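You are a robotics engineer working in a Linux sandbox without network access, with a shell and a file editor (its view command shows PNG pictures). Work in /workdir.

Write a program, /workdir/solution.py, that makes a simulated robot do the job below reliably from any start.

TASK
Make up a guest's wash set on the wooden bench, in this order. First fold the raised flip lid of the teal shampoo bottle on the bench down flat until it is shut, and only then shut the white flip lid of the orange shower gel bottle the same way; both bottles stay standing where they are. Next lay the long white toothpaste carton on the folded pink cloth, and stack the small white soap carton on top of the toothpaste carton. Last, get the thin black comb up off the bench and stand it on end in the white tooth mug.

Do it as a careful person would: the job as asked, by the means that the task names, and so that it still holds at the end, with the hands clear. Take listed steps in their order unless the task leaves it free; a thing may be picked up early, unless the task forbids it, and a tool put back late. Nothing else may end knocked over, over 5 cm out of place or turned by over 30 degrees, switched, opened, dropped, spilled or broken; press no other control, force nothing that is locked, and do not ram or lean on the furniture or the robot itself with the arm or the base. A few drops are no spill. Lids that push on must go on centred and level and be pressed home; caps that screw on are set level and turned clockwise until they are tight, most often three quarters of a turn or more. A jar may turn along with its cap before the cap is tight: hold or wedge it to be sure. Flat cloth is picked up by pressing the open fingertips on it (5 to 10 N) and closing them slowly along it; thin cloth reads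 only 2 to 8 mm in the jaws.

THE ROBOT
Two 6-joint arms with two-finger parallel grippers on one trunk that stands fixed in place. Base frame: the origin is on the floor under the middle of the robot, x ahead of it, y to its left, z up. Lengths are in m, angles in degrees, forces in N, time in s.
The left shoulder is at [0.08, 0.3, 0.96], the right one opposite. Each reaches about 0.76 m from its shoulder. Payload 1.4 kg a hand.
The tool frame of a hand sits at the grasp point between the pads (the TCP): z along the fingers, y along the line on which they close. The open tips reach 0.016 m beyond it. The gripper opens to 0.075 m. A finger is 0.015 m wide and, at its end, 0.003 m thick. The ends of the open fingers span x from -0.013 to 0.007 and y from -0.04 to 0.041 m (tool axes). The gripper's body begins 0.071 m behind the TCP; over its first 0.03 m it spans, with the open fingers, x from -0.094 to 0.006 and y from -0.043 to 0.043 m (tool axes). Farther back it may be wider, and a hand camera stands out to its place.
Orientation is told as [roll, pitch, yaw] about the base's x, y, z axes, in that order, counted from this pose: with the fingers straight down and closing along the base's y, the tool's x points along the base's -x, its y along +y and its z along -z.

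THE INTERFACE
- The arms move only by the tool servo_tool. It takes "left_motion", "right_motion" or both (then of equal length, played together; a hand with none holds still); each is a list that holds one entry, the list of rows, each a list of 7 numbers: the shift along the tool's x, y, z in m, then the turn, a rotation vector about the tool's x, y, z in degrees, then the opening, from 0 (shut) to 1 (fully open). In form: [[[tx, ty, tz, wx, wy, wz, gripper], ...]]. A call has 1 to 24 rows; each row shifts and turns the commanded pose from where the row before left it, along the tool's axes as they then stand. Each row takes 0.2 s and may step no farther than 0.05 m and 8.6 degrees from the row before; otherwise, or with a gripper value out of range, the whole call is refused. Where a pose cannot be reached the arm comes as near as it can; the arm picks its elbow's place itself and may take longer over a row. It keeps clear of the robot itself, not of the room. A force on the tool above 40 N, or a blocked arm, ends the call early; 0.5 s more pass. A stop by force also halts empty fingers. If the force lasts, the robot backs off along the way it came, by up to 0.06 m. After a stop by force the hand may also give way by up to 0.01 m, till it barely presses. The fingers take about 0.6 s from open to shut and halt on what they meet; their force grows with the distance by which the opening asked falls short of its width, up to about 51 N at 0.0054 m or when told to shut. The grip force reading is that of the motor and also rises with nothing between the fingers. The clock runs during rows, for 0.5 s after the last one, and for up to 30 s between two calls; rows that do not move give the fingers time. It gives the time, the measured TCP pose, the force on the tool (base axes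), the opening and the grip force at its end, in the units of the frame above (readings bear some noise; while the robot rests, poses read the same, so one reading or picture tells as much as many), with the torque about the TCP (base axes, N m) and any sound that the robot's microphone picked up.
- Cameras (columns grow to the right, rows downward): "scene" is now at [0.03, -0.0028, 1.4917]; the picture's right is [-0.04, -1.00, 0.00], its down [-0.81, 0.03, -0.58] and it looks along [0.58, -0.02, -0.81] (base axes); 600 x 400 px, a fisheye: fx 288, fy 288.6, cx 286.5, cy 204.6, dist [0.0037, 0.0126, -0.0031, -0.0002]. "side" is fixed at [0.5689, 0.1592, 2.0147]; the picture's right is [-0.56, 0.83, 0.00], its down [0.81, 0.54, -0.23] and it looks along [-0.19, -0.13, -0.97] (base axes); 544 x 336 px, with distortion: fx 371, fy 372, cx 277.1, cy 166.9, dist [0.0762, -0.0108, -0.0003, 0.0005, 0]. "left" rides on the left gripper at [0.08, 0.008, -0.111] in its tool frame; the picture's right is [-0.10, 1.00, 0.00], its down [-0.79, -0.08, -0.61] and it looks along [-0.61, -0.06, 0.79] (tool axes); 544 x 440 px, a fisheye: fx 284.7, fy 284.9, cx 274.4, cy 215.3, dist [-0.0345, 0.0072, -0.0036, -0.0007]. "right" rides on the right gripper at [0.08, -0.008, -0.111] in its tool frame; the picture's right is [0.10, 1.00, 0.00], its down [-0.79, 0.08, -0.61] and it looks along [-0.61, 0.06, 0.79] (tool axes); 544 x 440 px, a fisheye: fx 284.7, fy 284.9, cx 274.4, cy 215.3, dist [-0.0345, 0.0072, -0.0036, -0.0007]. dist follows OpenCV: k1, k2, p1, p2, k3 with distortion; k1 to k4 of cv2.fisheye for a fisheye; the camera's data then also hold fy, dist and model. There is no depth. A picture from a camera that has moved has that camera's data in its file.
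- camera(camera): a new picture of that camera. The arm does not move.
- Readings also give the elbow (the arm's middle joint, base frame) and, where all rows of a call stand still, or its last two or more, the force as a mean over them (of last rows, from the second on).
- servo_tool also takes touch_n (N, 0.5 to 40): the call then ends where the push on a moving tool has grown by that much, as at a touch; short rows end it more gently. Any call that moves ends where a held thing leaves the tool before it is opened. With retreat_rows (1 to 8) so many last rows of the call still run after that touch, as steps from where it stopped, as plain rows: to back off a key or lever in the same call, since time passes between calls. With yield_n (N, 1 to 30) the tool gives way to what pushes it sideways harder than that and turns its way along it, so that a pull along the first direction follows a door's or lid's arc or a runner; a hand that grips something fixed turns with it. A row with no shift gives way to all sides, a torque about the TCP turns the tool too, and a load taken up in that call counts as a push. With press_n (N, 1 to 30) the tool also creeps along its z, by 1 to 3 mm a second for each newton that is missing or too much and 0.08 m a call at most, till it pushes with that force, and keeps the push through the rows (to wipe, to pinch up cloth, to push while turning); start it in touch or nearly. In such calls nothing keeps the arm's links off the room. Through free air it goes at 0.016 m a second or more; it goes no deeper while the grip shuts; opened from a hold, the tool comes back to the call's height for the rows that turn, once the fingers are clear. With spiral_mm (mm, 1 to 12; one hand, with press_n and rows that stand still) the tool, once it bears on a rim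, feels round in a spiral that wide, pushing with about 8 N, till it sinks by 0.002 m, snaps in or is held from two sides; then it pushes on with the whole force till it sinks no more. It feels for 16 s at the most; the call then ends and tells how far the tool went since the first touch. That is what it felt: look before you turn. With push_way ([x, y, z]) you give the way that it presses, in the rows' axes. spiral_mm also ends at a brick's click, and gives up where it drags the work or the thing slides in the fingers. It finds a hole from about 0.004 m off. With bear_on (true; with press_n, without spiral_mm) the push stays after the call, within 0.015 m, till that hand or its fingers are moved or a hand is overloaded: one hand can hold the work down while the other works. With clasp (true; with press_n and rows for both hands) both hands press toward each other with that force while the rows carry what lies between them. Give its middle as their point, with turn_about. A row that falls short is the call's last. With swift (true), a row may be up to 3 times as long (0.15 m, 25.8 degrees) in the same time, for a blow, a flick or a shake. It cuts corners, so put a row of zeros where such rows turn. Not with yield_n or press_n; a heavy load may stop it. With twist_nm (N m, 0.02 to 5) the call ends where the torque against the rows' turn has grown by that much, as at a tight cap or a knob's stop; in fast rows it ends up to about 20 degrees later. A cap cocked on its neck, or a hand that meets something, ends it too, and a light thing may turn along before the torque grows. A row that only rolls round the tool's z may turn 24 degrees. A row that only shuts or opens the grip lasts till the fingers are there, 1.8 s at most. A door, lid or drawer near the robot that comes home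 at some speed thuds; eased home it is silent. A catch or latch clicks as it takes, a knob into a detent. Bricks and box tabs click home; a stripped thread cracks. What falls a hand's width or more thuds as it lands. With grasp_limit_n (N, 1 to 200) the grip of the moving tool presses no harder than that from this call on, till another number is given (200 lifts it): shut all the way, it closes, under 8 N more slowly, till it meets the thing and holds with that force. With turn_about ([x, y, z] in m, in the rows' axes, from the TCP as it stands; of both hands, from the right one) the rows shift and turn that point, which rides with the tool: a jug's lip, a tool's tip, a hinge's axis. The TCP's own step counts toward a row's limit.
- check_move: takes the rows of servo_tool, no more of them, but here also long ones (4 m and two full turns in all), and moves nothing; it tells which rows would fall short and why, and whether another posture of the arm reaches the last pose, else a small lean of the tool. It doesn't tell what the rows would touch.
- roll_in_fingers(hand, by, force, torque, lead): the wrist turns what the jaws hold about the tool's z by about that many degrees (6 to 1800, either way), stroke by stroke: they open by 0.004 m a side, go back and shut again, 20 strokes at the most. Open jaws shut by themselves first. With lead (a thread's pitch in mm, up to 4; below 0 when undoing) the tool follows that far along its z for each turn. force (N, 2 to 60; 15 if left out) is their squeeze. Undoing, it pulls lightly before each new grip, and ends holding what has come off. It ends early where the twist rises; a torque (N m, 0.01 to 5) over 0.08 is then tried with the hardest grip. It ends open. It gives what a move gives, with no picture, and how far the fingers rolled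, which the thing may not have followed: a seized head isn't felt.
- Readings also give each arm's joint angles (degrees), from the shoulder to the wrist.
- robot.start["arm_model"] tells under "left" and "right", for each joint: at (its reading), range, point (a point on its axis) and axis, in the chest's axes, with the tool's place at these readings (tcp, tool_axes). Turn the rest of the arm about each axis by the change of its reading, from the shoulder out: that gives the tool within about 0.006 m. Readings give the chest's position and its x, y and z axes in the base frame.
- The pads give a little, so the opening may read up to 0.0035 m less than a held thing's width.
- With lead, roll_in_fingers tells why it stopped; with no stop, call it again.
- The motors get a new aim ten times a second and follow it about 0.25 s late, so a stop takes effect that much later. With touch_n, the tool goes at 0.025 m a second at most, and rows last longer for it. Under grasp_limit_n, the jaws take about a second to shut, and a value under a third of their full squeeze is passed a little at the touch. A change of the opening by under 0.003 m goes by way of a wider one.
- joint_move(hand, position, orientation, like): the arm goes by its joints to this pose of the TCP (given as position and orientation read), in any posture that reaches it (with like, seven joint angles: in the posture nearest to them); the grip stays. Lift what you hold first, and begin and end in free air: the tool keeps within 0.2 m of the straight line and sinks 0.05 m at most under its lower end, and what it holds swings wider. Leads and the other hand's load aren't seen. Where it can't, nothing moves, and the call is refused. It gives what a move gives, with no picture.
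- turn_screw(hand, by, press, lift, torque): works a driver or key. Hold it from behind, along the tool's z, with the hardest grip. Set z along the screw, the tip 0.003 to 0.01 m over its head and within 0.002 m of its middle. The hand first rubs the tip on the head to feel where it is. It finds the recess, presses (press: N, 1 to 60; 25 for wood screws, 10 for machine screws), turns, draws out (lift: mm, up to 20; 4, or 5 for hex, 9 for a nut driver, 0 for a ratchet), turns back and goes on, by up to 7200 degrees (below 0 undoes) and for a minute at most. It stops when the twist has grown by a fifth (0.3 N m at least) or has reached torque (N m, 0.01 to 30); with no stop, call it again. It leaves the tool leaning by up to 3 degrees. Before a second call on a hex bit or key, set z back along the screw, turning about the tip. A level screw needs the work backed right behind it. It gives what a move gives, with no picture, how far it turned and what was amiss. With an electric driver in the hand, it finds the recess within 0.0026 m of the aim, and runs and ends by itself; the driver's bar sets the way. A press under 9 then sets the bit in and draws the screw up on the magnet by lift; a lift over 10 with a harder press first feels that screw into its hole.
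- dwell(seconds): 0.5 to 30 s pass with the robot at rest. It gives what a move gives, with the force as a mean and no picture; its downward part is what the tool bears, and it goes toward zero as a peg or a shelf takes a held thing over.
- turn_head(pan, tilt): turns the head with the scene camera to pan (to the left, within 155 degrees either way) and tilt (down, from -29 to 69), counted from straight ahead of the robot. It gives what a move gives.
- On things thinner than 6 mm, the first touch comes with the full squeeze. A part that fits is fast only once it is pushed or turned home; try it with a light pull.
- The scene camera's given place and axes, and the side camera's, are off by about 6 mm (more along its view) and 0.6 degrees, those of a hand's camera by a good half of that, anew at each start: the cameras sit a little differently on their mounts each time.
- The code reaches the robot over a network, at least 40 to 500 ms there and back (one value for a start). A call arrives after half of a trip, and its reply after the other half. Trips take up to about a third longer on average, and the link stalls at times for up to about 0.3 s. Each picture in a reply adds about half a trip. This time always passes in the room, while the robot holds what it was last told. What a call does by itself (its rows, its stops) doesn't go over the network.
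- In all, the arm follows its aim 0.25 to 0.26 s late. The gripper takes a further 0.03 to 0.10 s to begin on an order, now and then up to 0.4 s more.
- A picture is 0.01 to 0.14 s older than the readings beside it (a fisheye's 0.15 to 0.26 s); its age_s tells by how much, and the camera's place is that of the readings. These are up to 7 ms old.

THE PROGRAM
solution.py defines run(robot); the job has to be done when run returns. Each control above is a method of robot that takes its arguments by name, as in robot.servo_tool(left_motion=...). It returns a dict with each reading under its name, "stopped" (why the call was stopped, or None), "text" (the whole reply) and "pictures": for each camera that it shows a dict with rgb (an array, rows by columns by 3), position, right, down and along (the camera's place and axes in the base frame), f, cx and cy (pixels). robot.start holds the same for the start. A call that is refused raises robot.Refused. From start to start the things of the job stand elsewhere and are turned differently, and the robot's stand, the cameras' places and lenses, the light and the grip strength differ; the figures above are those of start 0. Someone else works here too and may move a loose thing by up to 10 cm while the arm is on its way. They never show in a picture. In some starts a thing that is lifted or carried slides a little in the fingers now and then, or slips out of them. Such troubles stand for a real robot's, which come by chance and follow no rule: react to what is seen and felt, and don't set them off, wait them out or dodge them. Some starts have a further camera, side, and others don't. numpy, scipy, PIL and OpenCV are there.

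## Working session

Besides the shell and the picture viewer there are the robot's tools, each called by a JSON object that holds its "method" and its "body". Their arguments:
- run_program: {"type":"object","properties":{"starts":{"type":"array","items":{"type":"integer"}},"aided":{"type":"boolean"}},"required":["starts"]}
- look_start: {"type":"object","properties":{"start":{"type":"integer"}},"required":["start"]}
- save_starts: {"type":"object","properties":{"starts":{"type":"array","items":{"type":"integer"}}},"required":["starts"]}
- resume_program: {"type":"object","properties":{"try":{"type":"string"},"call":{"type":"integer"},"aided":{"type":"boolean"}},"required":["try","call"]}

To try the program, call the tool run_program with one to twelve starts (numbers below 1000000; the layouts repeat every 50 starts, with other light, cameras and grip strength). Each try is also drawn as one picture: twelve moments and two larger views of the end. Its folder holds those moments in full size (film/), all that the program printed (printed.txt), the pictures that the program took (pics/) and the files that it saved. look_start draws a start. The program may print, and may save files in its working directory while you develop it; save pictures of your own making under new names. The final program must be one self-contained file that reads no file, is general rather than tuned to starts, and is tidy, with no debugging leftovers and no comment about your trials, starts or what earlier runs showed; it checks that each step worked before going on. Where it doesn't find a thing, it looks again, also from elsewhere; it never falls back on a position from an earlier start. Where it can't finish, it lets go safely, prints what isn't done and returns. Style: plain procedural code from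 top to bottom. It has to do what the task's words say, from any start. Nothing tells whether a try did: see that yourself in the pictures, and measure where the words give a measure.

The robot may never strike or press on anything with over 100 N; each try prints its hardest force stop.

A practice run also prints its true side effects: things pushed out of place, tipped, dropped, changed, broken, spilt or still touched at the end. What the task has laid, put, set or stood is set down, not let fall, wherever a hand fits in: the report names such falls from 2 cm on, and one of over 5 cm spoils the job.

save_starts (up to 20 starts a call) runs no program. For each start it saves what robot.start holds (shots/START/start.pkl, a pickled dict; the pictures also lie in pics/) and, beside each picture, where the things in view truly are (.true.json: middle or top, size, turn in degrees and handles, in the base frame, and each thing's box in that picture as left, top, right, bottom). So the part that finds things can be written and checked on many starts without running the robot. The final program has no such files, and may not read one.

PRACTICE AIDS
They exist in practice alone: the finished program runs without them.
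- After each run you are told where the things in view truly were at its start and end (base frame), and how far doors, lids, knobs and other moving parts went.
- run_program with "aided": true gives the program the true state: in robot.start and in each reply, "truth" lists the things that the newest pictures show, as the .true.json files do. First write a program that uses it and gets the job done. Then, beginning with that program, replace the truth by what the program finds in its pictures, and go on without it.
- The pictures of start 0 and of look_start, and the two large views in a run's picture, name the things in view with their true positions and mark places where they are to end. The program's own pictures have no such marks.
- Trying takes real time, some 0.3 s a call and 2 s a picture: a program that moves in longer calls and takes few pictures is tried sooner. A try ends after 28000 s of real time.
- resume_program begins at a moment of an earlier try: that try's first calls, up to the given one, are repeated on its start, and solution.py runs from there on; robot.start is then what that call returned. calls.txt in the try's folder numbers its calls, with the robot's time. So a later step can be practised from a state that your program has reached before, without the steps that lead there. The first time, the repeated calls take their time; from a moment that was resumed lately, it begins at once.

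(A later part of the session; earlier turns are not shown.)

```bash
cd /workdir && cat src/d_plan.py
```

```text
# ---------------------------------------------------------------- choosing poses and paths

RANDOM = np.random.default_rng(0)


def clearance(hand, joints, gap, load=None, touch=()):
    """How far an arm, with a load (name, pose in the hand), keeps from everything.

    The load may come up against the bodies named in touch, and so may the fingers, save the mug."""
    frames, carried = links(hand, joints), load[0] if load else None
    parts = [(part, pose, "link") for _, part, pose in link_solids(hand, frames)[1:]]
    parts += [(part, pose, "finger") for _, part, pose in finger_solids(hand, frames[-1], gap)]
    parts += [(part, frames[-1] @ load[1], "load") for part in (SHAPES[carried] if load else [])]
    points = np.concatenate([placed(pose, part["skin"]) for part, pose, _ in parts], -2)
    radius = np.concatenate([np.full(len(part["skin"]), part["radius"]) for part, _, _ in parts])
    kinds = np.concatenate([np.full(len(part["skin"]), kind) for part, _, kind in parts])
    working = kinds != "link"
    clutter = clutter_at(points)
    room = np.maximum(points[..., Z] - BENCH_TOP - clutter, -placed(inverse(pose_of(BENCH)), points)[..., X] - 0.01)
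    room[working & (clutter == 0) & (BENCH in touch)] = 1.0
    other = HANDS[hand == "left"]
    obstacles = thing_solids((carried,)) + link_solids(other, links(other, true_joints(other)))
    for owner, part, pose in obstacles + [("trunk", part, shift()) for part in TRUNK]:
        near = length(points - placed(pose, part["middle"][None])) < part["size"] + 0.06 + radius
        if owner in touch:
            near &= kinds != "load" if owner == MUG else ~working
        room[near] = np.minimum(room[near], distance_to(part, pose, points[near]))
    return (room - radius).min(-1)


def distance_to(part, pose, points):
    return (placed(inverse(pose), points) @ part["planes"][:, :3].T + part["planes"][:, 3]).max(-1)


def strain(joints):
    """The cost of a posture near the joints' limits or with a nearly straight elbow."""
    room = joint_room(joints)
    cost = 2 * ramp(room, 14 * DEG, 4 * DEG) + 2 * ramp(joints[..., 2], 45 * DEG, 22 * DEG)
    return np.where(room > 0, cost + 20 * ramp(room, 4 * DEG, 0), np.inf)


def easiest(hand, routes, costs, gap, load=None, touch=(), least=0.004, ample=0.025):
    """Of some routes, each a row of tool poses, the one that costs least with its strain and tightness: (cost, index)."""
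    joints = joints_for(hand, routes)
    costs = costs + strain(joints).max(-1)
    best = (np.inf, None)
    for batch in np.array_split(np.argsort(costs), len(costs) // 12 + 1):
        batch = batch[costs[batch] < best[0] - 0.2]
        if not len(batch):
            break
        room = clearance(hand, joints[batch], gap, load, touch).min(-1)
        tightness = 4 * ramp(room, ample, least) ** 2 + 20 * ramp(room, least, least - 0.004)
        totals = np.where(room > least - 0.004, costs[batch] + tightness, np.inf)
        if totals.min() < best[0]:
            best = (totals.min(), batch[totals.argmin()])
    return best


def joint_line(hand, start, end, distance, angle):
    """Postures evenly spaced from after start up to end, no farther apart at the tool than a distance and an angle."""
    tools = links(hand, np.linspace(start, end, 9))[-1]
    shifts, turns = difference(tools[:-1], tools[1:])
    count = int(8 * max(length(shifts).max() / distance, length(turns).max() / angle)) + 1
    return np.linspace(start, end, count + 1)[1:]


def waypoints(hand, ends, load):
    """Postures to go by between two others: their tool poses raised and drawn in, and mixtures of those.

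    A load is kept over the bench in most of them."""
    tools = links(hand, ends)[-1]
    inward = unit((SHOULDER[hand] - tools)[:, :3, 3] * [1, 1, 0])
    up, back = combinations((0.02, 0.04, 0.07, 0.11, 0.16, 0.24), (0.0, 0.04, 0.1, 0.16))[..., None, None]
    raised = joints_for(hand, shift(*np.moveaxis(back * inward + up * [0, 0, 1], -1, 0)) @ tools).reshape(-1, 6)
    mixed = raised[RANDOM.integers(len(raised), size=(200, 6)), np.arange(6)] + RANDOM.normal(0, 0.2, (200, 6))
    if load:
        tools = links(hand, ends[0] + RANDOM.uniform(0, 1, (300, 6)) * (ends[1] - ends[0]) + RANDOM.normal(0, 0.15, (300, 6)))[-1]
        forward = RANDOM.uniform(0.04, 0.14, 300) - in_from_edge(tools @ load[1])
        mixed = np.concatenate([mixed[:100], joints_for(hand, shift(np.maximum(forward, 0), 0, RANDOM.uniform(0, 0.1, 300)) @ tools)])
    return np.clip(np.concatenate([raised, mixed]), LOWEST + 4 * DEG, HIGHEST - 4 * DEG)


def free_path(hand, goal, gap, load, room, slack=0.003):
    """Waypoints from where the arm is to a posture, keeping room from everything wherever the two ends allow.

    The legs of the cheapest way are checked and priced one by one, while those not yet checked count ever dearer."""
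    ends = np.array([true_joints(hand), goal])
    nodes = np.concatenate([ends, waypoints(hand, ends, load)])
    clear = clearance(hand, nodes, gap, load)
    usable = (clear > min(room, clear[:2].min())) | (np.arange(len(nodes)) < 2)
    nodes, clear = nodes[usable], clear[usable]
    heights = links(hand, nodes)[-1][:, Z, 3]
    tolls = 0.1 + 3 * np.maximum(heights - heights[:2].max(), 0) + ramp(clear, room, 0)
    costs = length(nodes[:, None] - nodes)
    if load:
        between = (nodes[:, None] + share * (nodes - nodes[:, None]) for share in (0.17, 0.5, 0.83))
        costs *= 1 + sum(np.clip(0.07 - in_from_edge(links(hand, joints)[-1] @ load[1]), 0, 0.1) for joints in between) * 25
    costs += tolls
    checked = np.zeros(costs.shape, bool)
    for count in range(600):
        totals, before = dijkstra(np.where(checked, costs, costs * (1 + count / 150)), indices=0, return_predecessors=True)
        if np.isinf(totals[1]):
            break
        way = [1]
        while way[0]:
            way.insert(0, before[way[0]])
        unchecked = [leg for leg in zip(way, way[1:]) if not checked[leg]]
        if not unchecked:
            return nodes[way[1:]]
        a, b = unchecked[0]
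        steps = joint_line(hand, nodes[a], nodes[b], 0.015, 5 * DEG)
        gone = 0.002 * np.arange(1, len(steps) + 1)
        wanted = np.minimum(room, np.minimum(clear[a] + gone, clear[b] + gone[-1] - gone) - 0.004)
        lacking = max(0, (wanted - clearance(hand, steps, gap, load)).max())
        checked[a, b] = True
        costs[a, b] += 400 * lacking if lacking < slack else np.inf
        if lacking >= slack:
            costs[:, [node for node in (a, b) if node > 1]] += 0.05
    if slack > 0.01:
        raise RuntimeError("no clear path")
    return free_path(hand, goal, gap, load, room, slack + 0.003)


def backed_off(poses, distance):
    """Tool poses drawn back along the fingers and upward."""
    return shift(*np.moveaxis(distance * unit([0, 0, 0.6] - poses[..., :3, Z]), -1, 0)) @ poses


def grips(name):
    """Ways to grip a thing across its width, in its own frame: (open hand, hand once it has squared the thing, cost).

    The hand may lean about the closing line, and come in skewed or rolled where it can't reach otherwise."""
    if name == COMB:
        side, back, lean, skew, roll = combinations((0, 180), (-0.076, -0.068, -0.06, -0.05, 0.05, 0.06, 0.068, 0.076),
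                                                    (-38, -32, -25, -15, -5, 5, 15, 25, 35, 44), (-24, -12, 0, 12, 24), (0,))
        cost, tips = abs(abs(back) - 0.06) / 0.015 + ((lean * np.sign(back) - 22) / 20) ** 2, 0.0
        # Fingers that close askew near its end squeeze the comb out.
        cost += np.where(abs(back) + 0.0007 * abs(skew) > 0.08, np.inf, abs(skew) / 6 * (abs(back) > 0.06))
    else:
        backs = (0, 0.015, 0.03, 0.045, 0.06, 0.075) if name == PASTE else (0, 0.01, 0.02, 0.03)
        side, back, lean, skew, roll = combinations((0, 180), backs, (-15, 0, 10, 20, 28, 35, 42, 48),
                                                    (-24, -12, 0, 12, 24), (-24, -16, -8, 0, 8, 16, 24))
        cost, tips = (back / SIZE[name][X] / 0.22) ** 2 + ((lean - 20) / 25) ** 2, 0.009

    def hand_at(skewed, rolled):
        turned = turn(Z, (side + skewed) * DEG) @ turn(X, rolled * DEG) @ turn(Y, -lean * DEG) @ DOWN
        lowest = np.min([placed(pose, part["skin"])[..., Z].min(-1)
                         for _, part, pose in finger_solids("", turned, OPEN_GAP[name])], 0)
        return shift(-back * np.cos(side * DEG), 0, tips * (1 - abs(rolled) / 40) - lowest) @ turned

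    opened, squared = hand_at(skew, roll), hand_at(0, 0)
    approach = np.stack([backed_off(opened, distance) for distance in (0, 0.01, 0.02, 0.03)], 1)
    spare = np.min([distance_to(SHAPES[name][0], shift(), placed(pose, part["skin"])).min((1, 2))
                    for _, part, pose in finger_solids("", approach, OPEN_GAP[name])], 0)
    fits = (spare > 0.003) & np.isfinite(cost)
    return opened[fits], squared[fits], (cost + abs(skew) / 8 + abs(roll) / 4 + 3 * ramp(spare, 0.006, 0.003))[fits]


OPEN_GAP = {PASTE: FULL_GAP, SOAP: FULL_GAP, COMB: 0.058}
GRIPS = {name: grips(name) for name in OPEN_GAP}
NEAR = {PASTE: 0.04, SOAP: 0.04, COMB: 0.018}
LIFT = 0.03
DETOUR = 5
SHUT_GAP = 0.01


def pick_routes(hand, name, grasps):
    """For each grasp: where to look from, where to look again, the grasp, and the lift."""
    inward = unit((SHOULDER[hand] - grasps)[..., :3, 3] * [1, 1, 0])
    hover = shift(*np.moveaxis(0.015 * inward, -1, 0)) @ backed_off(grasps, 0.08)
    return np.stack([hover, backed_off(grasps, NEAR[name]), grasps, shift(z=LIFT) @ grasps], -3)


def rake_routes(side, distance):
    """Ways to hook the shut fingertips behind the comb and draw it a distance along the bench: (routes, costs).

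    A route, in the comb's frame, is where to look from, above the far edge, down behind it, drawn along, and lifted."""
    along, yaw, lean = combinations((-0.02, -0.01, 0, 0.01, 0.02), (-30, -15, 0, 15, 30), (20, 30, 40, 48))
    hand = turn(Z, yaw * DEG) @ turn(Y, -lean * DEG) @ DOWN @ shift(x=-FINGERTIP[0, X], z=-FINGERTIP[0, Z])
    down = shift(SIZE[COMB][Y] / 2 + 0.009, along) @ hand
    poses = [backed_off(down, 0.08), shift(z=0.015) @ down, down, shift(x=-distance - 0.007) @ down,
             shift(x=-distance - 0.004, z=0.03) @ down]
    return turn(Z, side * np.pi / 2) @ np.stack(poses, 1), abs(along) / 0.01 + abs(yaw) / 20 + abs(lean - 30) / 15


def goals(hand, name):
    """Where a thing is to go: (its poses, their costs, what it will touch there)."""
    if name == COMB:
        yaw, end, lean = combinations(np.arange(0, 360, 10), (-1, 1), (-14, -8, 0, 8, 14))
        upright = turn(Z, yaw * DEG) @ turn(Y, (lean - 90) * DEG) @ shift(x=SIZE[COMB][X] / 2) @ turn(Z, (1 - end) * 90 * DEG)
        poses = shift(*pose_of(MUG)[:2, 3], BENCH_TOP + 0.007) @ upright
        poses = shift(*(-0.05 * poses[:, :3, X] * end[:, None] * [1, 1, 0]).T) @ poses
        return np.concatenate([poses, poses @ turn(X, np.pi)]), np.tile((lean / 7) ** 2, 2), (MUG, BENCH)
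    base = pose_of(CLOTH if name == PASTE else PASTE)
    middle = placed(base, np.array([[0, 0, SIZE[CLOTH if name == PASTE else PASTE][Z]]]))[0]
    inward = unit((SHOULDER[hand][:3, 3] - middle) * [1, 1, 0])
    yaw, nearer = combinations(np.arange(0, 360, 10) * DEG, (0, 0.01, 0.02, 0.03))
    if name == PASTE:
        off_line = np.sin(heading(base) + yaw - np.arctan2(inward[Y], inward[X]))
        too_far = np.clip(length(SHOULDER[hand][:2, 3] - middle[:2]) - 0.675, 0, 0.02)
        costs, touch = 0.4 * abs(np.cos(2 * yaw)) + 2 * off_line ** 2 + ((nearer - too_far) / 0.012) ** 2, (CLOTH,)
    else:
        inward = base[:3, X] * np.sign(base[:3, X] @ inward)
        costs, touch = 3 * abs(np.sin(yaw)) + (nearer / 0.012) ** 2, (PASTE,)
    return shift(*(middle + nearer[:, None] * inward).T) @ turn(Z, heading(base) + yaw), costs, touch


def elbow_room(name, poses):
    """How far a thing at these poses would lie from the others, the tall ones counting as wider than they are."""
    points = placed(poses, block(np.linspace(-0.5, 0.5, 7), (-0.5, 0.5), (0.5,)) * SIZE[name])
    rooms = [distance_to(part, pose, points) - 0.1 * SIZE[owner][Z] for owner, part, pose in thing_solids((name,))]
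    return np.min(rooms + [np.where(clutter_at(points) > 0, 0, 1)], (0, -1))


def spare_places(name, near):
    """Places on the bench where a thing might be put down, the cheapest near a point: (poses, costs, what it will touch)."""
    x, y, yaw = combinations(pose_of(BENCH)[X, 3] + np.arange(0.036, 0.25, 0.03), np.arange(-0.54, 0.55, 0.03),
                             np.arange(0, 360, 15) * DEG)
    poses = shift(x, y, BENCH_TOP) @ turn(Z, yaw)
    room = elbow_room(name, poses)
    free = (room > 0.005) & (placed(inverse(pose_of(BENCH)) @ poses, box(*SIZE[name]))[..., X].min(-1) > 0.015)
    return poses[free], (np.hypot(x - near[X], y - near[Y]) / 0.1 + 3 * ramp(room, 0.04, 0.005))[free], (BENCH,)


def place_routes(name, poses, in_hand):
    """For each pose of the thing: the tool above it, half way down, there, and drawn back."""
    there = poses @ inverse(in_hand)
    standing = abs(poses[..., Z, X]) > 0.5
    up = np.where(standing[..., None], 0.118 * poses[..., :3, X] * np.sign(poses[..., Z, X])[..., None], [0, 0, LIFT])
    away = np.where(standing[..., None, None], there @ shift(z=-0.07), backed_off(there, 0.07))
    return np.stack([shift(*np.moveaxis(share * up, -1, 0)) @ there for share in (1, 0.5, 0)] + [away], -3)


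def plan_place(hand, name, in_hand, places):
    poses, costs, touch = places
    routes = place_routes(name, poses, in_hand)
    return easiest(hand, routes, costs, OPEN_GAP[name] if name == COMB else FULL_GAP, (name, in_hand), touch, least=0.008)


def onward_costs(name):
    """For each hand and grip, what it costs to bring the thing to its goal with it."""
    squared, which = np.unique(GRIPS[name][1].round(6), axis=0, return_inverse=True)
    places = {hand: goals(hand, name) for hand in HANDS}
    return {hand: np.array([plan_place(hand, name, inverse(grip), places[hand])[0] for grip in squared])[which.ravel()]
            for hand in HANDS}


def plan_pick(hand, name, pose, onward):
    """The best grip on a thing at a pose: (cost, index of the grip)."""
    opened, _, costs = GRIPS[name]
    actual, belief["pose"][name] = belief["pose"][name], pose
    touch = (name, BENCH) if surface_under(pose[:3, 3]) == BENCH_TOP else (name, BENCH, CLOTH)
    routes = pick_routes(hand, name, pose @ opened)
    routes = np.concatenate([routes, routes[:, :2].mean(1, keepdims=True)], 1)
    best = easiest(hand, routes, costs + onward, OPEN_GAP[name], touch=touch, ample=0.018)
    belief["pose"][name] = actual
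    return best


def best_pick(name, pose, onward):
    """The best way for either hand to pick a thing up from a pose: (cost, grip, hand)."""
    return min(((*plan_pick(hand, name, pose, onward[hand]), hand) for hand in HANDS), key=lambda plan: plan[0])


def plan_stopover(name, pose, onward, best):
    """A plan to put a thing down where a new grip brings it to its goal, if that beats the best plan so far."""
    opened, squared, grip_costs = GRIPS[name]
    poses, costs, touch = spare_places(name, pose[:3, 3])
    totals = np.array([grip_costs + onward[hand] for hand in HANDS])
    handy = totals < np.sort(totals)[:, [40]]
    taking = np.min([(strain(joints_for(hand, backed_off(poses[:, None] @ opened[grips], 0.05))) + total[grips])
                     .min(-1, initial=np.inf) for hand, total, grips in zip(HANDS, totals, handy)], 0)
    onward = {hand: np.where(grips, onward[hand], np.inf) for hand, grips in zip(HANDS, handy)}
    for hand, side in itertools.product(HANDS, (-1, 1)):
        picking, grip = plan_pick(hand, name, pose, np.where(squared[:, Y, Y] * side > 0, DETOUR, np.inf))
        if grip is None:
            continue
        in_hand = inverse(squared[grip])
        bounds = picking + costs + strain(joints_for(hand, place_routes(name, poses, in_hand))).max(-1) + taking
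        for index in np.argsort(bounds)[:80]:
            if bounds[index] < best[0] - 0.5:
                cost = picking + plan_place(hand, name, in_hand, (poses[[index]], costs[[index]], touch))[0]
                cost += best_pick(name, poses[index], onward)[0] if cost + taking[index] < best[0] else np.inf
                best = (cost, hand, grip, poses[index]) if cost < best[0] else best
    return best


def plan_transfer(name, pose, onward):
    """How to move a thing from a pose: (cost, hand, grip, pose of a handier place to bring it to first or None)."""
    cost, grip, hand = best_pick(name, pose, onward)
    direct = (cost, hand, grip, None)
    return plan_stopover(name, pose, onward, direct) if cost > DETOUR + 2 else direct


def plan_rake():
    """The hand, the route and the comb's shift for a rake that makes the comb easier to get, or None."""
    pose, onward = pose_of(COMB), onward_costs(COMB)
    least, best = plan_transfer(COMB, pose, onward)[0], None
    for distance, side in itertools.product((0.035, 0.022), (-1, 1)):
        end = shift(y=-side * distance)
        on_bench = in_from_edge(pose @ end) > 0.022
        if least > DETOUR + 2 and on_bench and elbow_room(COMB, pose @ end) > elbow_room(COMB, pose):
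            routes, costs = rake_routes(side, distance)
            cost, index, hand = min(((*easiest(hand, pose @ routes, costs, SHUT_GAP, None, (COMB, BENCH), -0.002, 0.012), hand)
                                     for hand in HANDS), key=lambda plan: plan[0])
            if 2 + cost / 4 < least:
                cost = 2 + cost / 4 + min(plan_transfer(COMB, pose @ end, onward)[0], 100)
                least, best = (cost, (hand, routes[index], end)) if cost < least else (least, best)
    return best


def plan_viewpoint(hand, point, bearing, twist=0.0, room=0.035):
    """A tool pose from which the hand's camera sees a point clear of the fingers, looking about along a bearing."""
    aside = (-28, 28) if held_by(hand) else (0,)
    way, down, distance, roll, pan = combinations(np.arange(-90, 91, 15), (25, 35, 45, 55, 65), (0.22, 0.27, 0.32, 0.38),
                                                  (-40, -20, 0, 20, 40), aside)
    facing = shift(*point) @ turn(Z, bearing + way * DEG) @ turn(Y, (90 + down) * DEG) @ turn(Z, (90 + roll) * DEG)
    eyes = facing @ shift(z=-distance) @ turn(Y, pan * DEG) @ turn(X, -12 * DEG)
    standing = [item for item in thing_solids() if length(item[2][:2, 3] - point[:2]) > 0.05]
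    costs = abs(way) / 30 + abs(down - 45) / 20 + abs(distance - 0.28) / 0.08 + abs(roll - twist) / 30
    costs += 10 * covered(point, eyes[:, :3, 3], standing, 0.02)
    routes, name = (eyes @ inverse(belief["pose"][hand]))[:, None], held_by(hand)
    index = easiest(hand, routes, costs, FULL_GAP, name and (name, belief["pose"][name]), least=room, ample=room + 0.02)[1]
    return None if index is None else routes[index, 0]
```

```bash
cd /workdir && cat src/e_move.py
```

```text
# ---------------------------------------------------------------- moving and looking

FRICTION = np.array([0.15, 0.4, 0.45, 0.35, 0.42, 0.38]) * DEG
PAD = np.array([[0.0, 0.0, 0.016]])
GRIP_FORCE = 30


def send(robot, hand, rows, **options):
    reply = robot.servo_tool(**{hand + "_motion": [rows]}, **options)
    note_joints(hand, read_pose(reply, hand))
    arms[hand]["gap"] = reply[hand + "_finger_gap"]
    if reply["stopped"]:
        arms[hand].update(aim=arms[hand]["joints"], way=np.zeros(6))
    return reply


def grips_width_of(hand, name):
    return abs(arms[hand]["gap"] - SIZE[name][Y]) < 0.007


def follow(robot, hand, path, pressing=False, stride=0.04):
    """Go through true postures. The aims lead by the joints' friction and by the droop seen after the last free move."""
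    arm = arms[hand]
    wanted = path - joint_error(hand, path)
    stops = [arm["aim"]]
    for before, posture in zip(np.vstack([arm["joints"], wanted]), wanted):
        arm["way"] = np.where(abs(posture - before) > 0.08 * DEG, np.sign(posture - before), arm["way"])
        stops.append(posture + arm["droop"] + FRICTION * arm["way"])
    stops = np.array(stops)
    pace = 0.7 if held_by(hand) else 1.0
    aims = [stops[:1]] + [joint_line(hand, a, b, stride * pace, 7 * DEG * pace) for a, b in zip(stops, stops[1:])]
    tools = links(hand, np.concatenate(aims + [stops[-1:]]))[-1]
    shifts, turns = difference(tools[:-1], tools[1:])
    rows = np.c_[shifts, turns / DEG, np.full(len(shifts), arm["opening"])].tolist()
    heard = []
    for first in range(0, len(rows), 24):
        reply = send(robot, hand, rows[first:first + 24])
        heard.append(reply.get("heard"))
        if reply["stopped"]:
            raise RuntimeError(reply["stopped"])
    arm["aim"] = stops[-1]
    if not pressing:
        arm["droop"] = arm["aim"] - arm["joints"] - FRICTION * arm["way"]
        if abs(arm["droop"]).max() > 6 * DEG:
            arm.update(aim=arm["joints"], droop=np.zeros(6), way=np.zeros(6))
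            raise RuntimeError("the arm fell short")
    if held_by(hand) and not grips_width_of(hand, held_by(hand)):
        raise RuntimeError("lost the " + held_by(hand))
    return heard


def glide(robot, hand, goal, pressing=False):
    """Move the tool along a straight line; slowly, if it may come to press on something."""
    start = tool(hand)
    offset, rotation = difference(start, goal)
    count = int(max(length(offset) / 0.015, length(rotation) / (4 * DEG))) + 1
    shares = np.arange(1, count + 1)[:, None] / count
    steps = shift(*(shares * offset).T)
    steps[:, :3, :3] = Rotation.from_rotvec(shares * rotation).as_matrix()
    path = joints_for(hand, start @ steps)
    if joint_room(path[-1]) < 0:
        raise RuntimeError("out of reach")
    return follow(robot, hand, path, pressing, 0.004 if pressing else 0.04)


def off_by(hand, goal, point=PAD):
    return (placed(tool(hand), point) - placed(goal, point))[0]


def settle(robot, hand, goal, point=PAD):
    """Glide to a pose and take out what is left, as it shows at a point of the tool."""
    for _ in range(3):
        if length(off_by(hand, goal, point)) > 0.002 or length(difference(tool(hand), goal)[1]) > 0.8 * DEG:
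            glide(robot, hand, goal)


def travel(robot, hand, goal, room=0.02):
    """Go to a posture by a clear path."""
    name = held_by(hand)
    gap = max(arms[hand]["gap"], arms[hand]["opening"] * FULL_GAP)
    if abs(goal - true_joints(hand)).max() > 1.5 * DEG:
        follow(robot, hand, free_path(hand, goal, gap, name and (name, belief["pose"][name]), room))


def set_fingers(robot, hand, gap):
    arms[hand]["opening"] = gap / FULL_GAP
    for _ in range(2):
        if not send(robot, hand, [[0, 0, 0, 0, 0, 0, gap / FULL_GAP]] * 2, grasp_limit_n=GRIP_FORCE)["stopped"]:
            break


def bear_down(robot, hand, goal, depths):
    """Aim ever deeper under a pose, till the tool stays behind because it bears on something."""
    for depth in depths:
        glide(robot, hand, shift(z=-depth) @ goal, pressing=True)
        if off_by(hand, goal)[Z] + depth > 0.004:
            return True
    return False


def look(robot, camera, target=None):
    view = view_of(camera, robot.camera(camera=camera)["pictures"][camera])
    view["seen"] = take_in(view, target)
    return view


def bearing_of(hand, point):
    return np.arctan2(*(point - SHOULDER[hand][:3, 3])[1::-1])


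def look_at(robot, hand, point, aside=0.0, twist=0.0, room=0.035, target=None):
    """Bring a hand's camera to see a point. Gives the view, or None if there is no such place."""
    goal = plan_viewpoint(hand, point, bearing_of(hand, point) + aside * DEG, twist, room)
    if goal is None:
        return None
    travel(robot, hand, joints_for(hand, goal), room)
    return look(robot, hand, target)


def parked(hand):
    return abs(true_joints(hand) - PARKED[hand]).max() < 8 * DEG


def park(robot, hand):
    travel(robot, hand, PARKED[hand])


def nearer_hand(point):
    return HANDS[int(point[Y] < 0.05)]


def hiding_places():
    """Points worth a near look, each with the side to look from: behind the bottles, then all along the bench."""
    bottles = [pose_of(name)[:3, 3] for name in LIDS if name in belief["pose"]]
    behind = [foot + 0.1 * unit((foot - pose_of("scene")[:3, 3]) * [1, 1, 0]) for foot in bottles]
    along = [np.array([pose_of(BENCH)[X, 3] + 0.14, y, BENCH_TOP]) for y in (0.35, -0.3, 0.15, -0.1)]
    return [*itertools.product(behind, (60, 30)), *itertools.product(along, (-30, 30))]


def find(robot, names):
    """See from above where things are; look from elsewhere for those of them that don't show."""
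    wanted = set(names) - look(robot, "scene", names[0])["seen"]
    for name in wanted - belief["missing"]:
        point = pose_of(name)[:3, 3]
        view = look_at(robot, nearer_hand(point), point, target=name)
        park(robot, nearer_hand(point))
        wanted -= view["seen"] if view else set()
    for pan, tilt in ((25, 45), (-25, 55), (0, 50)) if wanted else ():
        robot.turn_head(pan=pan, tilt=tilt)
        wanted -= look(robot, "scene")["seen"]
    for point, aside in hiding_places():
        if wanted:
            view = look_at(robot, nearer_hand(point), point, aside)
            park(robot, nearer_hand(point))
            wanted -= view["seen"] if view else set()
    if wanted:
        raise RuntimeError("can't find the " + " or the ".join(sorted(wanted)))


def survey(robot):
    """Clear the head's view, find the things, and learn each arm's errors from a few looks at them."""
    robot.turn_head(pan=0, tilt=50)
    for hand in HANDS:
        if not parked(hand):
            glide(robot, hand, shift(*tool(hand)[:2, 3], BENCH_TOP + 0.15) @ turn(Y, -25 * DEG) @ DOWN)
            follow(robot, hand, PARKED[hand][None])
    views = []

    def keep(view):
        if view and view["seen"]:
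            views.append((view, pose_of(view["camera"]), robot_solids(view["camera"])))
            map_clutter(views)

    keep(look(robot, "scene"))
    for pan, tilt in ((-15, 45), (0, 50)) if belief["missing"] - {MUG} else ():
        robot.turn_head(pan=pan, tilt=tilt)
        keep(look(robot, "scene"))
    for hand, names in (("left", (SOAP, CLOTH, PASTE)), ("right", (SHAMPOO, COMB, MUG))):
        for name, aside, twist, room in zip(names, (0, 25, -25), (0, -35, 35), (0.06, 0.045, 0.035)):
            if name not in belief["missing"]:
                keep(look_at(robot, hand, pose_of(name)[:3, 3] + [0, 0, 0.03], aside, twist, room))
        park(robot, hand)
    if belief["missing"]:
        find(robot, sorted(belief["missing"]))
        map_clutter(views)
    return True
```

```bash
cd /workdir && cat src/f_task.py
```

```text
# ---------------------------------------------------------------- the lids

LID_PUSHER = shift(z=0.016)
# Where the fingertips go, as (forward, up) from the hinge. They meet the lid rising and well below its rim:
# a level push at the rim jams the lid and tips the bottle.
LID_LOOK = (-0.06, 0.04)
LID_SWEEP = ((-0.036, 0.004), (-0.028, 0.012), (-0.02, 0.02), (-0.016, 0.025), (-0.011, 0.03), (-0.003, 0.032),
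             (0.005, 0.032), (0.013, 0.031), (0.022, 0.026), (0.027, 0.02), (0.03, 0.014))
LID_CLEAR = (0.025, 0.04)


def lid_poses(name, turned, marks):
    forward, up = np.array(marks, float).T
    return pose_of(name) @ HINGES[name] @ shift(forward, 0, up) @ turned[..., None, :, :] @ inverse(LID_PUSHER)


def plan_lid(name):
    """The hand and its orientation, in the bottle's frame, for folding a lid down."""
    yaw, lean = combinations(np.arange(-40, 41, 10), (50, 55, 60, 65, 70, 75))
    turned = turn(Z, yaw * DEG) @ turn(Y, -lean * DEG) @ DOWN
    routes = lid_poses(name, turned, (LID_LOOK, LID_SWEEP[0], LID_SWEEP[-1], LID_CLEAR))
    (_, index), hand = min(((easiest(hand, routes, abs(yaw) / 15 + abs(lean - 65) / 10, SHUT_GAP, touch=(name,)), hand)
                            for hand in HANDS), key=lambda plan: plan[0][0])
    if index is None:
        raise RuntimeError("can't reach the lid")
    return hand, turned[index]


def lid_looks_shut(view, name):
    """Whether a picture fits better with the lid down than raised; the belief takes the better one."""
    before, trials = copy.deepcopy(belief), []
    for angle in (LID_OPEN, 0.0):
        belief.update(copy.deepcopy(before))
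        belief["lid"][name] = angle
        matched, expected = fit(view)[name]
        trials.append((matched - 0.5 * expected, copy.deepcopy(belief)))
    belief.update(max(trials, key=lambda trial: trial[0])[1])
    return trials[1][0] > max(trials[0][0], 0)


def shut_lid(robot, name):
    find(robot, (name,))
    hand, turned = plan_lid(name)
    set_fingers(robot, hand, SHUT_GAP)
    travel(robot, hand, joints_for(hand, lid_poses(name, turned, [LID_LOOK])[0]))
    if name not in look(robot, hand, name)["seen"]:
        raise RuntimeError("the bottle isn't where it was")
    settle(robot, hand, lid_poses(name, turned, LID_SWEEP[:1])[0])
    if name not in look(robot, hand, name)["seen"]:
        raise RuntimeError("the bottle isn't where it was")
    sweep = lid_poses(name, turned, LID_SWEEP)
    settle(robot, hand, sweep[0])
    clicked, pressed = "click" in follow(robot, hand, joints_for(hand, sweep[1:]), pressing=True), False
    for depth in np.arange(0.004, 0.04, 0.004):
        if not clicked and not pressed:
            clicked = "click" in glide(robot, hand, shift(z=-depth) @ sweep[-1], pressing=True)
            pressed = off_by(hand, sweep[-1])[Z] + depth > 0.02
    for pose in lid_poses(name, turned, (LID_CLEAR, LID_LOOK)):
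        glide(robot, hand, pose)
    blur(name, 0.001, 0.2 * DEG)
    shut = lid_looks_shut(view_of(hand, robot.camera(camera=hand)["pictures"][hand]), name)
    park(robot, hand)
    return shut and (clicked or pressed)


# ---------------------------------------------------------------- picking up and setting down

def moved_since(name, pose):
    corners = box(*SIZE[name])
    return length(placed(pose_of(name), corners) - placed(pose, corners)).max()


def pick_up(robot, name):
    """Come near a thing, looking again on the way, grip it and lift it. Gives the hand and the place planned for it."""
    hand = None
    for _ in range(4):
        planned, last_hand = pose_of(name).copy(), hand
        cost, hand, grip, stopover = plan_transfer(name, planned, onward_costs(name))
        if np.isinf(cost):
            raise RuntimeError("can't reach the " + name)
        if last_hand not in (None, hand):
            park(robot, last_hand)
        opened, squared = GRIPS[name][0][grip], GRIPS[name][1][grip]
        set_fingers(robot, hand, OPEN_GAP[name])
        travel(robot, hand, joints_for(hand, pick_routes(hand, name, planned @ opened)[0]))
        if name not in look(robot, hand, name)["seen"] or moved_since(name, planned) > 0.03:
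            raise RuntimeError("the " + name + " isn't where it was")
        if moved_since(name, planned) > 0.012:
            continue
        settle(robot, hand, pick_routes(hand, name, pose_of(name) @ opened)[1])
        if name in look(robot, hand, name)["seen"] and moved_since(name, planned) < 0.016:
            break
        glide(robot, hand, backed_off(tool(hand), 0.04))
    else:
        raise RuntimeError("the " + name + " can't be made out from near")
    _, near, grasp, _ = pick_routes(hand, name, pose_of(name) @ opened)
    settle(robot, hand, near)
    if name == COMB:
        glide(robot, hand, backed_off(grasp, 0.008))
        bear_down(robot, hand, grasp, (0.007, 0.011, 0.015))
        for gap in SIZE[COMB][Y] + np.array([0.012, 0.007, 0.003, -0.003]):
            set_fingers(robot, hand, gap)
    else:
        glide(robot, hand, backed_off(grasp, 0.018), pressing=True)
        glide(robot, hand, grasp, pressing=True)
        if length(off_by(hand, grasp)) > 0.012:
            raise RuntimeError("the fingers came down on something")
    set_fingers(robot, hand, 0.0)
    belief["handled"].add(name)
    if not grips_width_of(hand, name):
        raise RuntimeError("missed the " + name)
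    put(name, inverse(squared), IN_FINGERS, hand)
    glide(robot, hand, shift(z=LIFT) @ grasp)
    settle(robot, hand, shift(z=LIFT) @ grasp)
    look(robot, hand)
    return hand, stopover


def set_down(robot, hand, name, places):
    """Carry the held thing to the best of the places that a function gives, lower it till it rests, and let go."""
    for _ in range(4):
        index = plan_place(hand, name, belief["pose"][name], places())[1]
        if index is None:
            raise RuntimeError("can't set the " + name + " down as it is held")
        planned = place_routes(name, places()[0][index], belief["pose"][name])[0]
        travel(robot, hand, joints_for(hand, planned))
        look(robot, "scene", places()[2][0])
        look(robot, hand)
        if belief["missing"] & set(places()[2]):
            raise RuntimeError("the place for the " + name + " isn't where it was")
        goal = places()[0][index]
        above, half_way, there, away = route = place_routes(name, goal, belief["pose"][name])
        offset, rotation = difference(planned, above)
        if length(offset) < 0.012 and length(rotation) < 5 * DEG and joint_room(joints_for(hand, route)).min() > DEG:
            break
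    else:
        raise RuntimeError("the " + name + " won't keep still")
    corners = placed(goal, box(*SIZE[name]))
    foot = placed(inverse(there), corners[np.argsort(corners[:, Z])[:8]].mean(0)[None])
    settle(robot, hand, above, foot)
    if name == COMB:
        for share in (0.25, 0.45, 0.7):
            step = shift(*(share * (there - above)[:3, 3])) @ above
            glide(robot, hand, step, pressing=True)
            if off_by(hand, step)[Z] > 0.012:
                glide(robot, hand, above)
                raise RuntimeError("the comb caught on the mug")
    else:
        settle(robot, hand, half_way, foot)
    if not bear_down(robot, hand, there, (0.0, 0.005, 0.01, 0.015, 0.02, 0.025)):
        raise RuntimeError("nothing bears the " + name)
    let_go(robot, hand, name)
    glide(robot, hand, tool(hand) @ inverse(there) @ away)


def let_go(robot, hand, name):
    put(name, pose_of(name), SET_DOWN)
    set_fingers(robot, hand, FULL_GAP)


def lose(name):
    """Take a thing to have fallen flat about under where it was; the comb, if that was the mug, may stand in it."""
    pose = pose_of(name)
    put(name, shift(*pose[:2, 3], surface_under(pose[:3, 3])) @ turn(Z, heading(pose)), DISTURBED)
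    belief["missing"].add(name)
    if name == COMB and lies_over(MUG, pose[:3, 3], 0.03):
        del belief["pose"][COMB]


def transfer(robot, name, onto):
    """Bring a thing to its goal, by way of a new grip where needed. Gives the hand that set it down there."""
    for _ in range(3):
        hand, stopover = belief["holder"].get(name), None
        if not hand:
            find(robot, (name, onto))
            hand, stopover = pick_up(robot, name)
        if stopover is None:
            set_down(robot, hand, name, lambda: goals(hand, name))
            return hand
        poses, _, touch = spare_places(name, stopover[:3, 3])
        offsets, turns = difference(stopover, poses)
        places = (np.r_[stopover[None], poses], np.r_[0, 1 + length(offsets) / 0.02 + length(turns) / 0.2], touch)
        set_down(robot, hand, name, lambda: places)
        look(robot, hand, name)
        park(robot, hand)
    raise RuntimeError("found no grip that brings the " + name + " to its place")


def rests_on(name, base):
    """Whether a thing lies level on another, well inside its edges."""
    pose = pose_of(name)
    height = placed(inverse(pose_of(base)), pose[None, :3, 3])[0, Z]
    return lies_over(base, pose[:3, 3], -0.2 * SIZE[base][Y]) and abs(height - SIZE[base][Z]) < 0.014 and pose[Z, Z] > 0.98


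def lay_carton(robot, name):
    base = CLOTH if name == PASTE else PASTE
    hand = transfer(robot, name, base)
    look(robot, hand, name)
    park(robot, hand)
    find(robot, (name, CLOTH))
    return rests_on(PASTE, CLOTH) and rests_on(name, base)


def comb_in_mug(view):
    """Whether a dark strip rises out of the mug's mouth in one of the ways that the comb can lean there."""
    eye, rim = pose_of(view["camera"]), placed(pose_of(MUG), np.array([[0, 0, SIZE[MUG][Z]]]))[0]
    way, lean = combinations(np.arange(0, 360, 4), np.arange(0, 25, 2)) * DEG
    axes = pose_of(MUG) @ turn(Z, way) @ shift(x=-0.045 * lean, z=0.009) @ turn(Y, lean)
    points = placed(axes, block([0], [0], np.linspace(0.04, 0.16, 25)))
    rays = points - eye[:3, 3]
    in_mouth = length(eye[:3, 3] + rays * (rim[Z] - eye[Z, 3]) / rays[..., Z:] - rim) < 0.031
    pixels, clear = project(view, eye, points)
    clear &= in_mouth | (points[..., Z] > rim[Z])
    clear &= ~covered(eye[:3, 3], points, thing_solids((MUG, COMB)) + robot_solids(view["camera"]), 0.004)
    width = int(0.06 * view["lens"]["f"] / length(rim - eye[:3, 3]))
    darker = cv2.morphologyEx(view["maps"]["light"], cv2.MORPH_BLACKHAT, np.ones((width, width)))
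    darkness = np.minimum(sample(np.minimum(darker, 0.2 - view["maps"]["light"]), pixels), 0.7)
    inside, outside = ((darkness * part).sum(1) / np.maximum(part.sum(1), 3) for part in (clear & in_mouth, clear & ~in_mouth))
    return np.minimum(inside, outside).max() > (0.6 if view["camera"] in HANDS else 0.4)


def comb_stands(robot):
    """Whether the comb shows in the mug, from above or else from nearer."""
    mouth = pose_of(MUG)[:3, 3] + [0, 0, SIZE[MUG][Z]]
    hand = nearer_hand(mouth)
    for aside in (None, -20, 40):
        view = look(robot, "scene", MUG) if aside is None else look_at(robot, hand, mouth, aside, target=MUG)
        belief["pose"].pop(COMB, None)
        belief["missing"].add(COMB)
        stands = view and comb_in_mug(view)
        park(robot, hand)
        if stands:
            return True
    return False


def rake_comb(robot, hand, route, end):
    """Draw the comb along the bench with the shut fingertips."""
    planned = pose_of(COMB).copy()
    set_fingers(robot, hand, SHUT_GAP)
    travel(robot, hand, joints_for(hand, planned @ route[0]))
    for pose in (backed_off(route[1], 0.02), route[1]):
        if COMB not in look(robot, hand, COMB)["seen"] or moved_since(COMB, planned) > 0.016:
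            raise RuntimeError("the comb isn't where it was")
        settle(robot, hand, pose_of(COMB) @ pose)
    _, _, down, drawn, lifted = pose_of(COMB) @ route
    bear_down(robot, hand, down, (0.005, 0.009, 0.013))
    glide(robot, hand, shift(z=-0.007) @ drawn, pressing=True)
    put(COMB, pose_of(COMB) @ end, JUST_FOUND)
    glide(robot, hand, lifted)
    park(robot, hand)


def stand_comb(robot, name):
    if comb_may_be_in_mug() and comb_stands(robot):
        return True
    for _ in range(0 if belief["holder"].get(COMB) else 2):
        find(robot, (COMB, MUG))
        rake = plan_rake()
        if not rake:
            break
        rake_comb(robot, *rake)
    hand = transfer(robot, name, MUG)
    lose(COMB)
    park(robot, hand)
    return comb_stands(robot)


# ---------------------------------------------------------------- the job

def clear_hands(robot):
    """After a trouble: put down what is held, open the hands and take them out of the way."""
    for hand in HANDS:
        name = held_by(hand)
        if name:
            set_fingers(robot, hand, 0.0)
        if name and arms[hand]["gap"] > 0.02:
            places = spare_places(name, pose_of(name)[:3, 3])
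            set_down(robot, hand, name, lambda: places)
        elif name:
            lose(name)
        if not parked(hand):
            if arms[hand]["opening"] == 0:
                set_fingers(robot, hand, FULL_GAP if name != COMB else OPEN_GAP[COMB])
            routes = np.stack([backed_off(tool(hand), 0.05), tool(hand) @ shift(z=-0.05), shift(z=0.03) @ tool(hand)])
            index = easiest(hand, routes[:, None], np.arange(3.0), arms[hand]["gap"], least=-0.01)[1]
            if index is not None:
                glide(robot, hand, routes[index])
            park(robot, hand)


def give_up_hold(robot, hand):
    """Lower what is still held till something bears it, and let go."""
    start = tool(hand)
    bear_down(robot, hand, start, np.arange(0.005, start[Z, 3] - BENCH_TOP + 0.01, 0.005))
    let_go(robot, hand, held_by(hand))
    glide(robot, hand, backed_off(tool(hand), 0.05))


STEPS = (("shut the shampoo bottle's lid", shut_lid, SHAMPOO),
         ("shut the shower gel bottle's lid", shut_lid, GEL),
         ("lay the toothpaste carton on the cloth", lay_carton, PASTE),
         ("stack the soap carton on the toothpaste carton", lay_carton, SOAP),
         ("stand the comb in the mug", stand_comb, COMB))


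def attempt(robot, action, *arguments):
    try:
        return action(robot, *arguments)
    except (RuntimeError, robot.Refused) as trouble:
        print("Trouble:", trouble)
        return False


def persist(robot, tries, action, *arguments):
    for _ in range(tries):
        if attempt(robot, action, *arguments):
            return True
        attempt(robot, clear_hands)
    return False


def run(robot):
    begin(robot.start)
    find_bench(view_of("scene", robot.start["pictures"]["scene"]))
    persist(robot, 2, survey)
    for number, (_, action, name) in enumerate(STEPS):
        if not persist(robot, 10, action, name):
            for hand in filter(held_by, HANDS):
                attempt(robot, give_up_hold, hand)
            print("Not done:", "; ".join(text for text, _, _ in STEPS[number:]))
            return
    print("The wash set is made up.")
```

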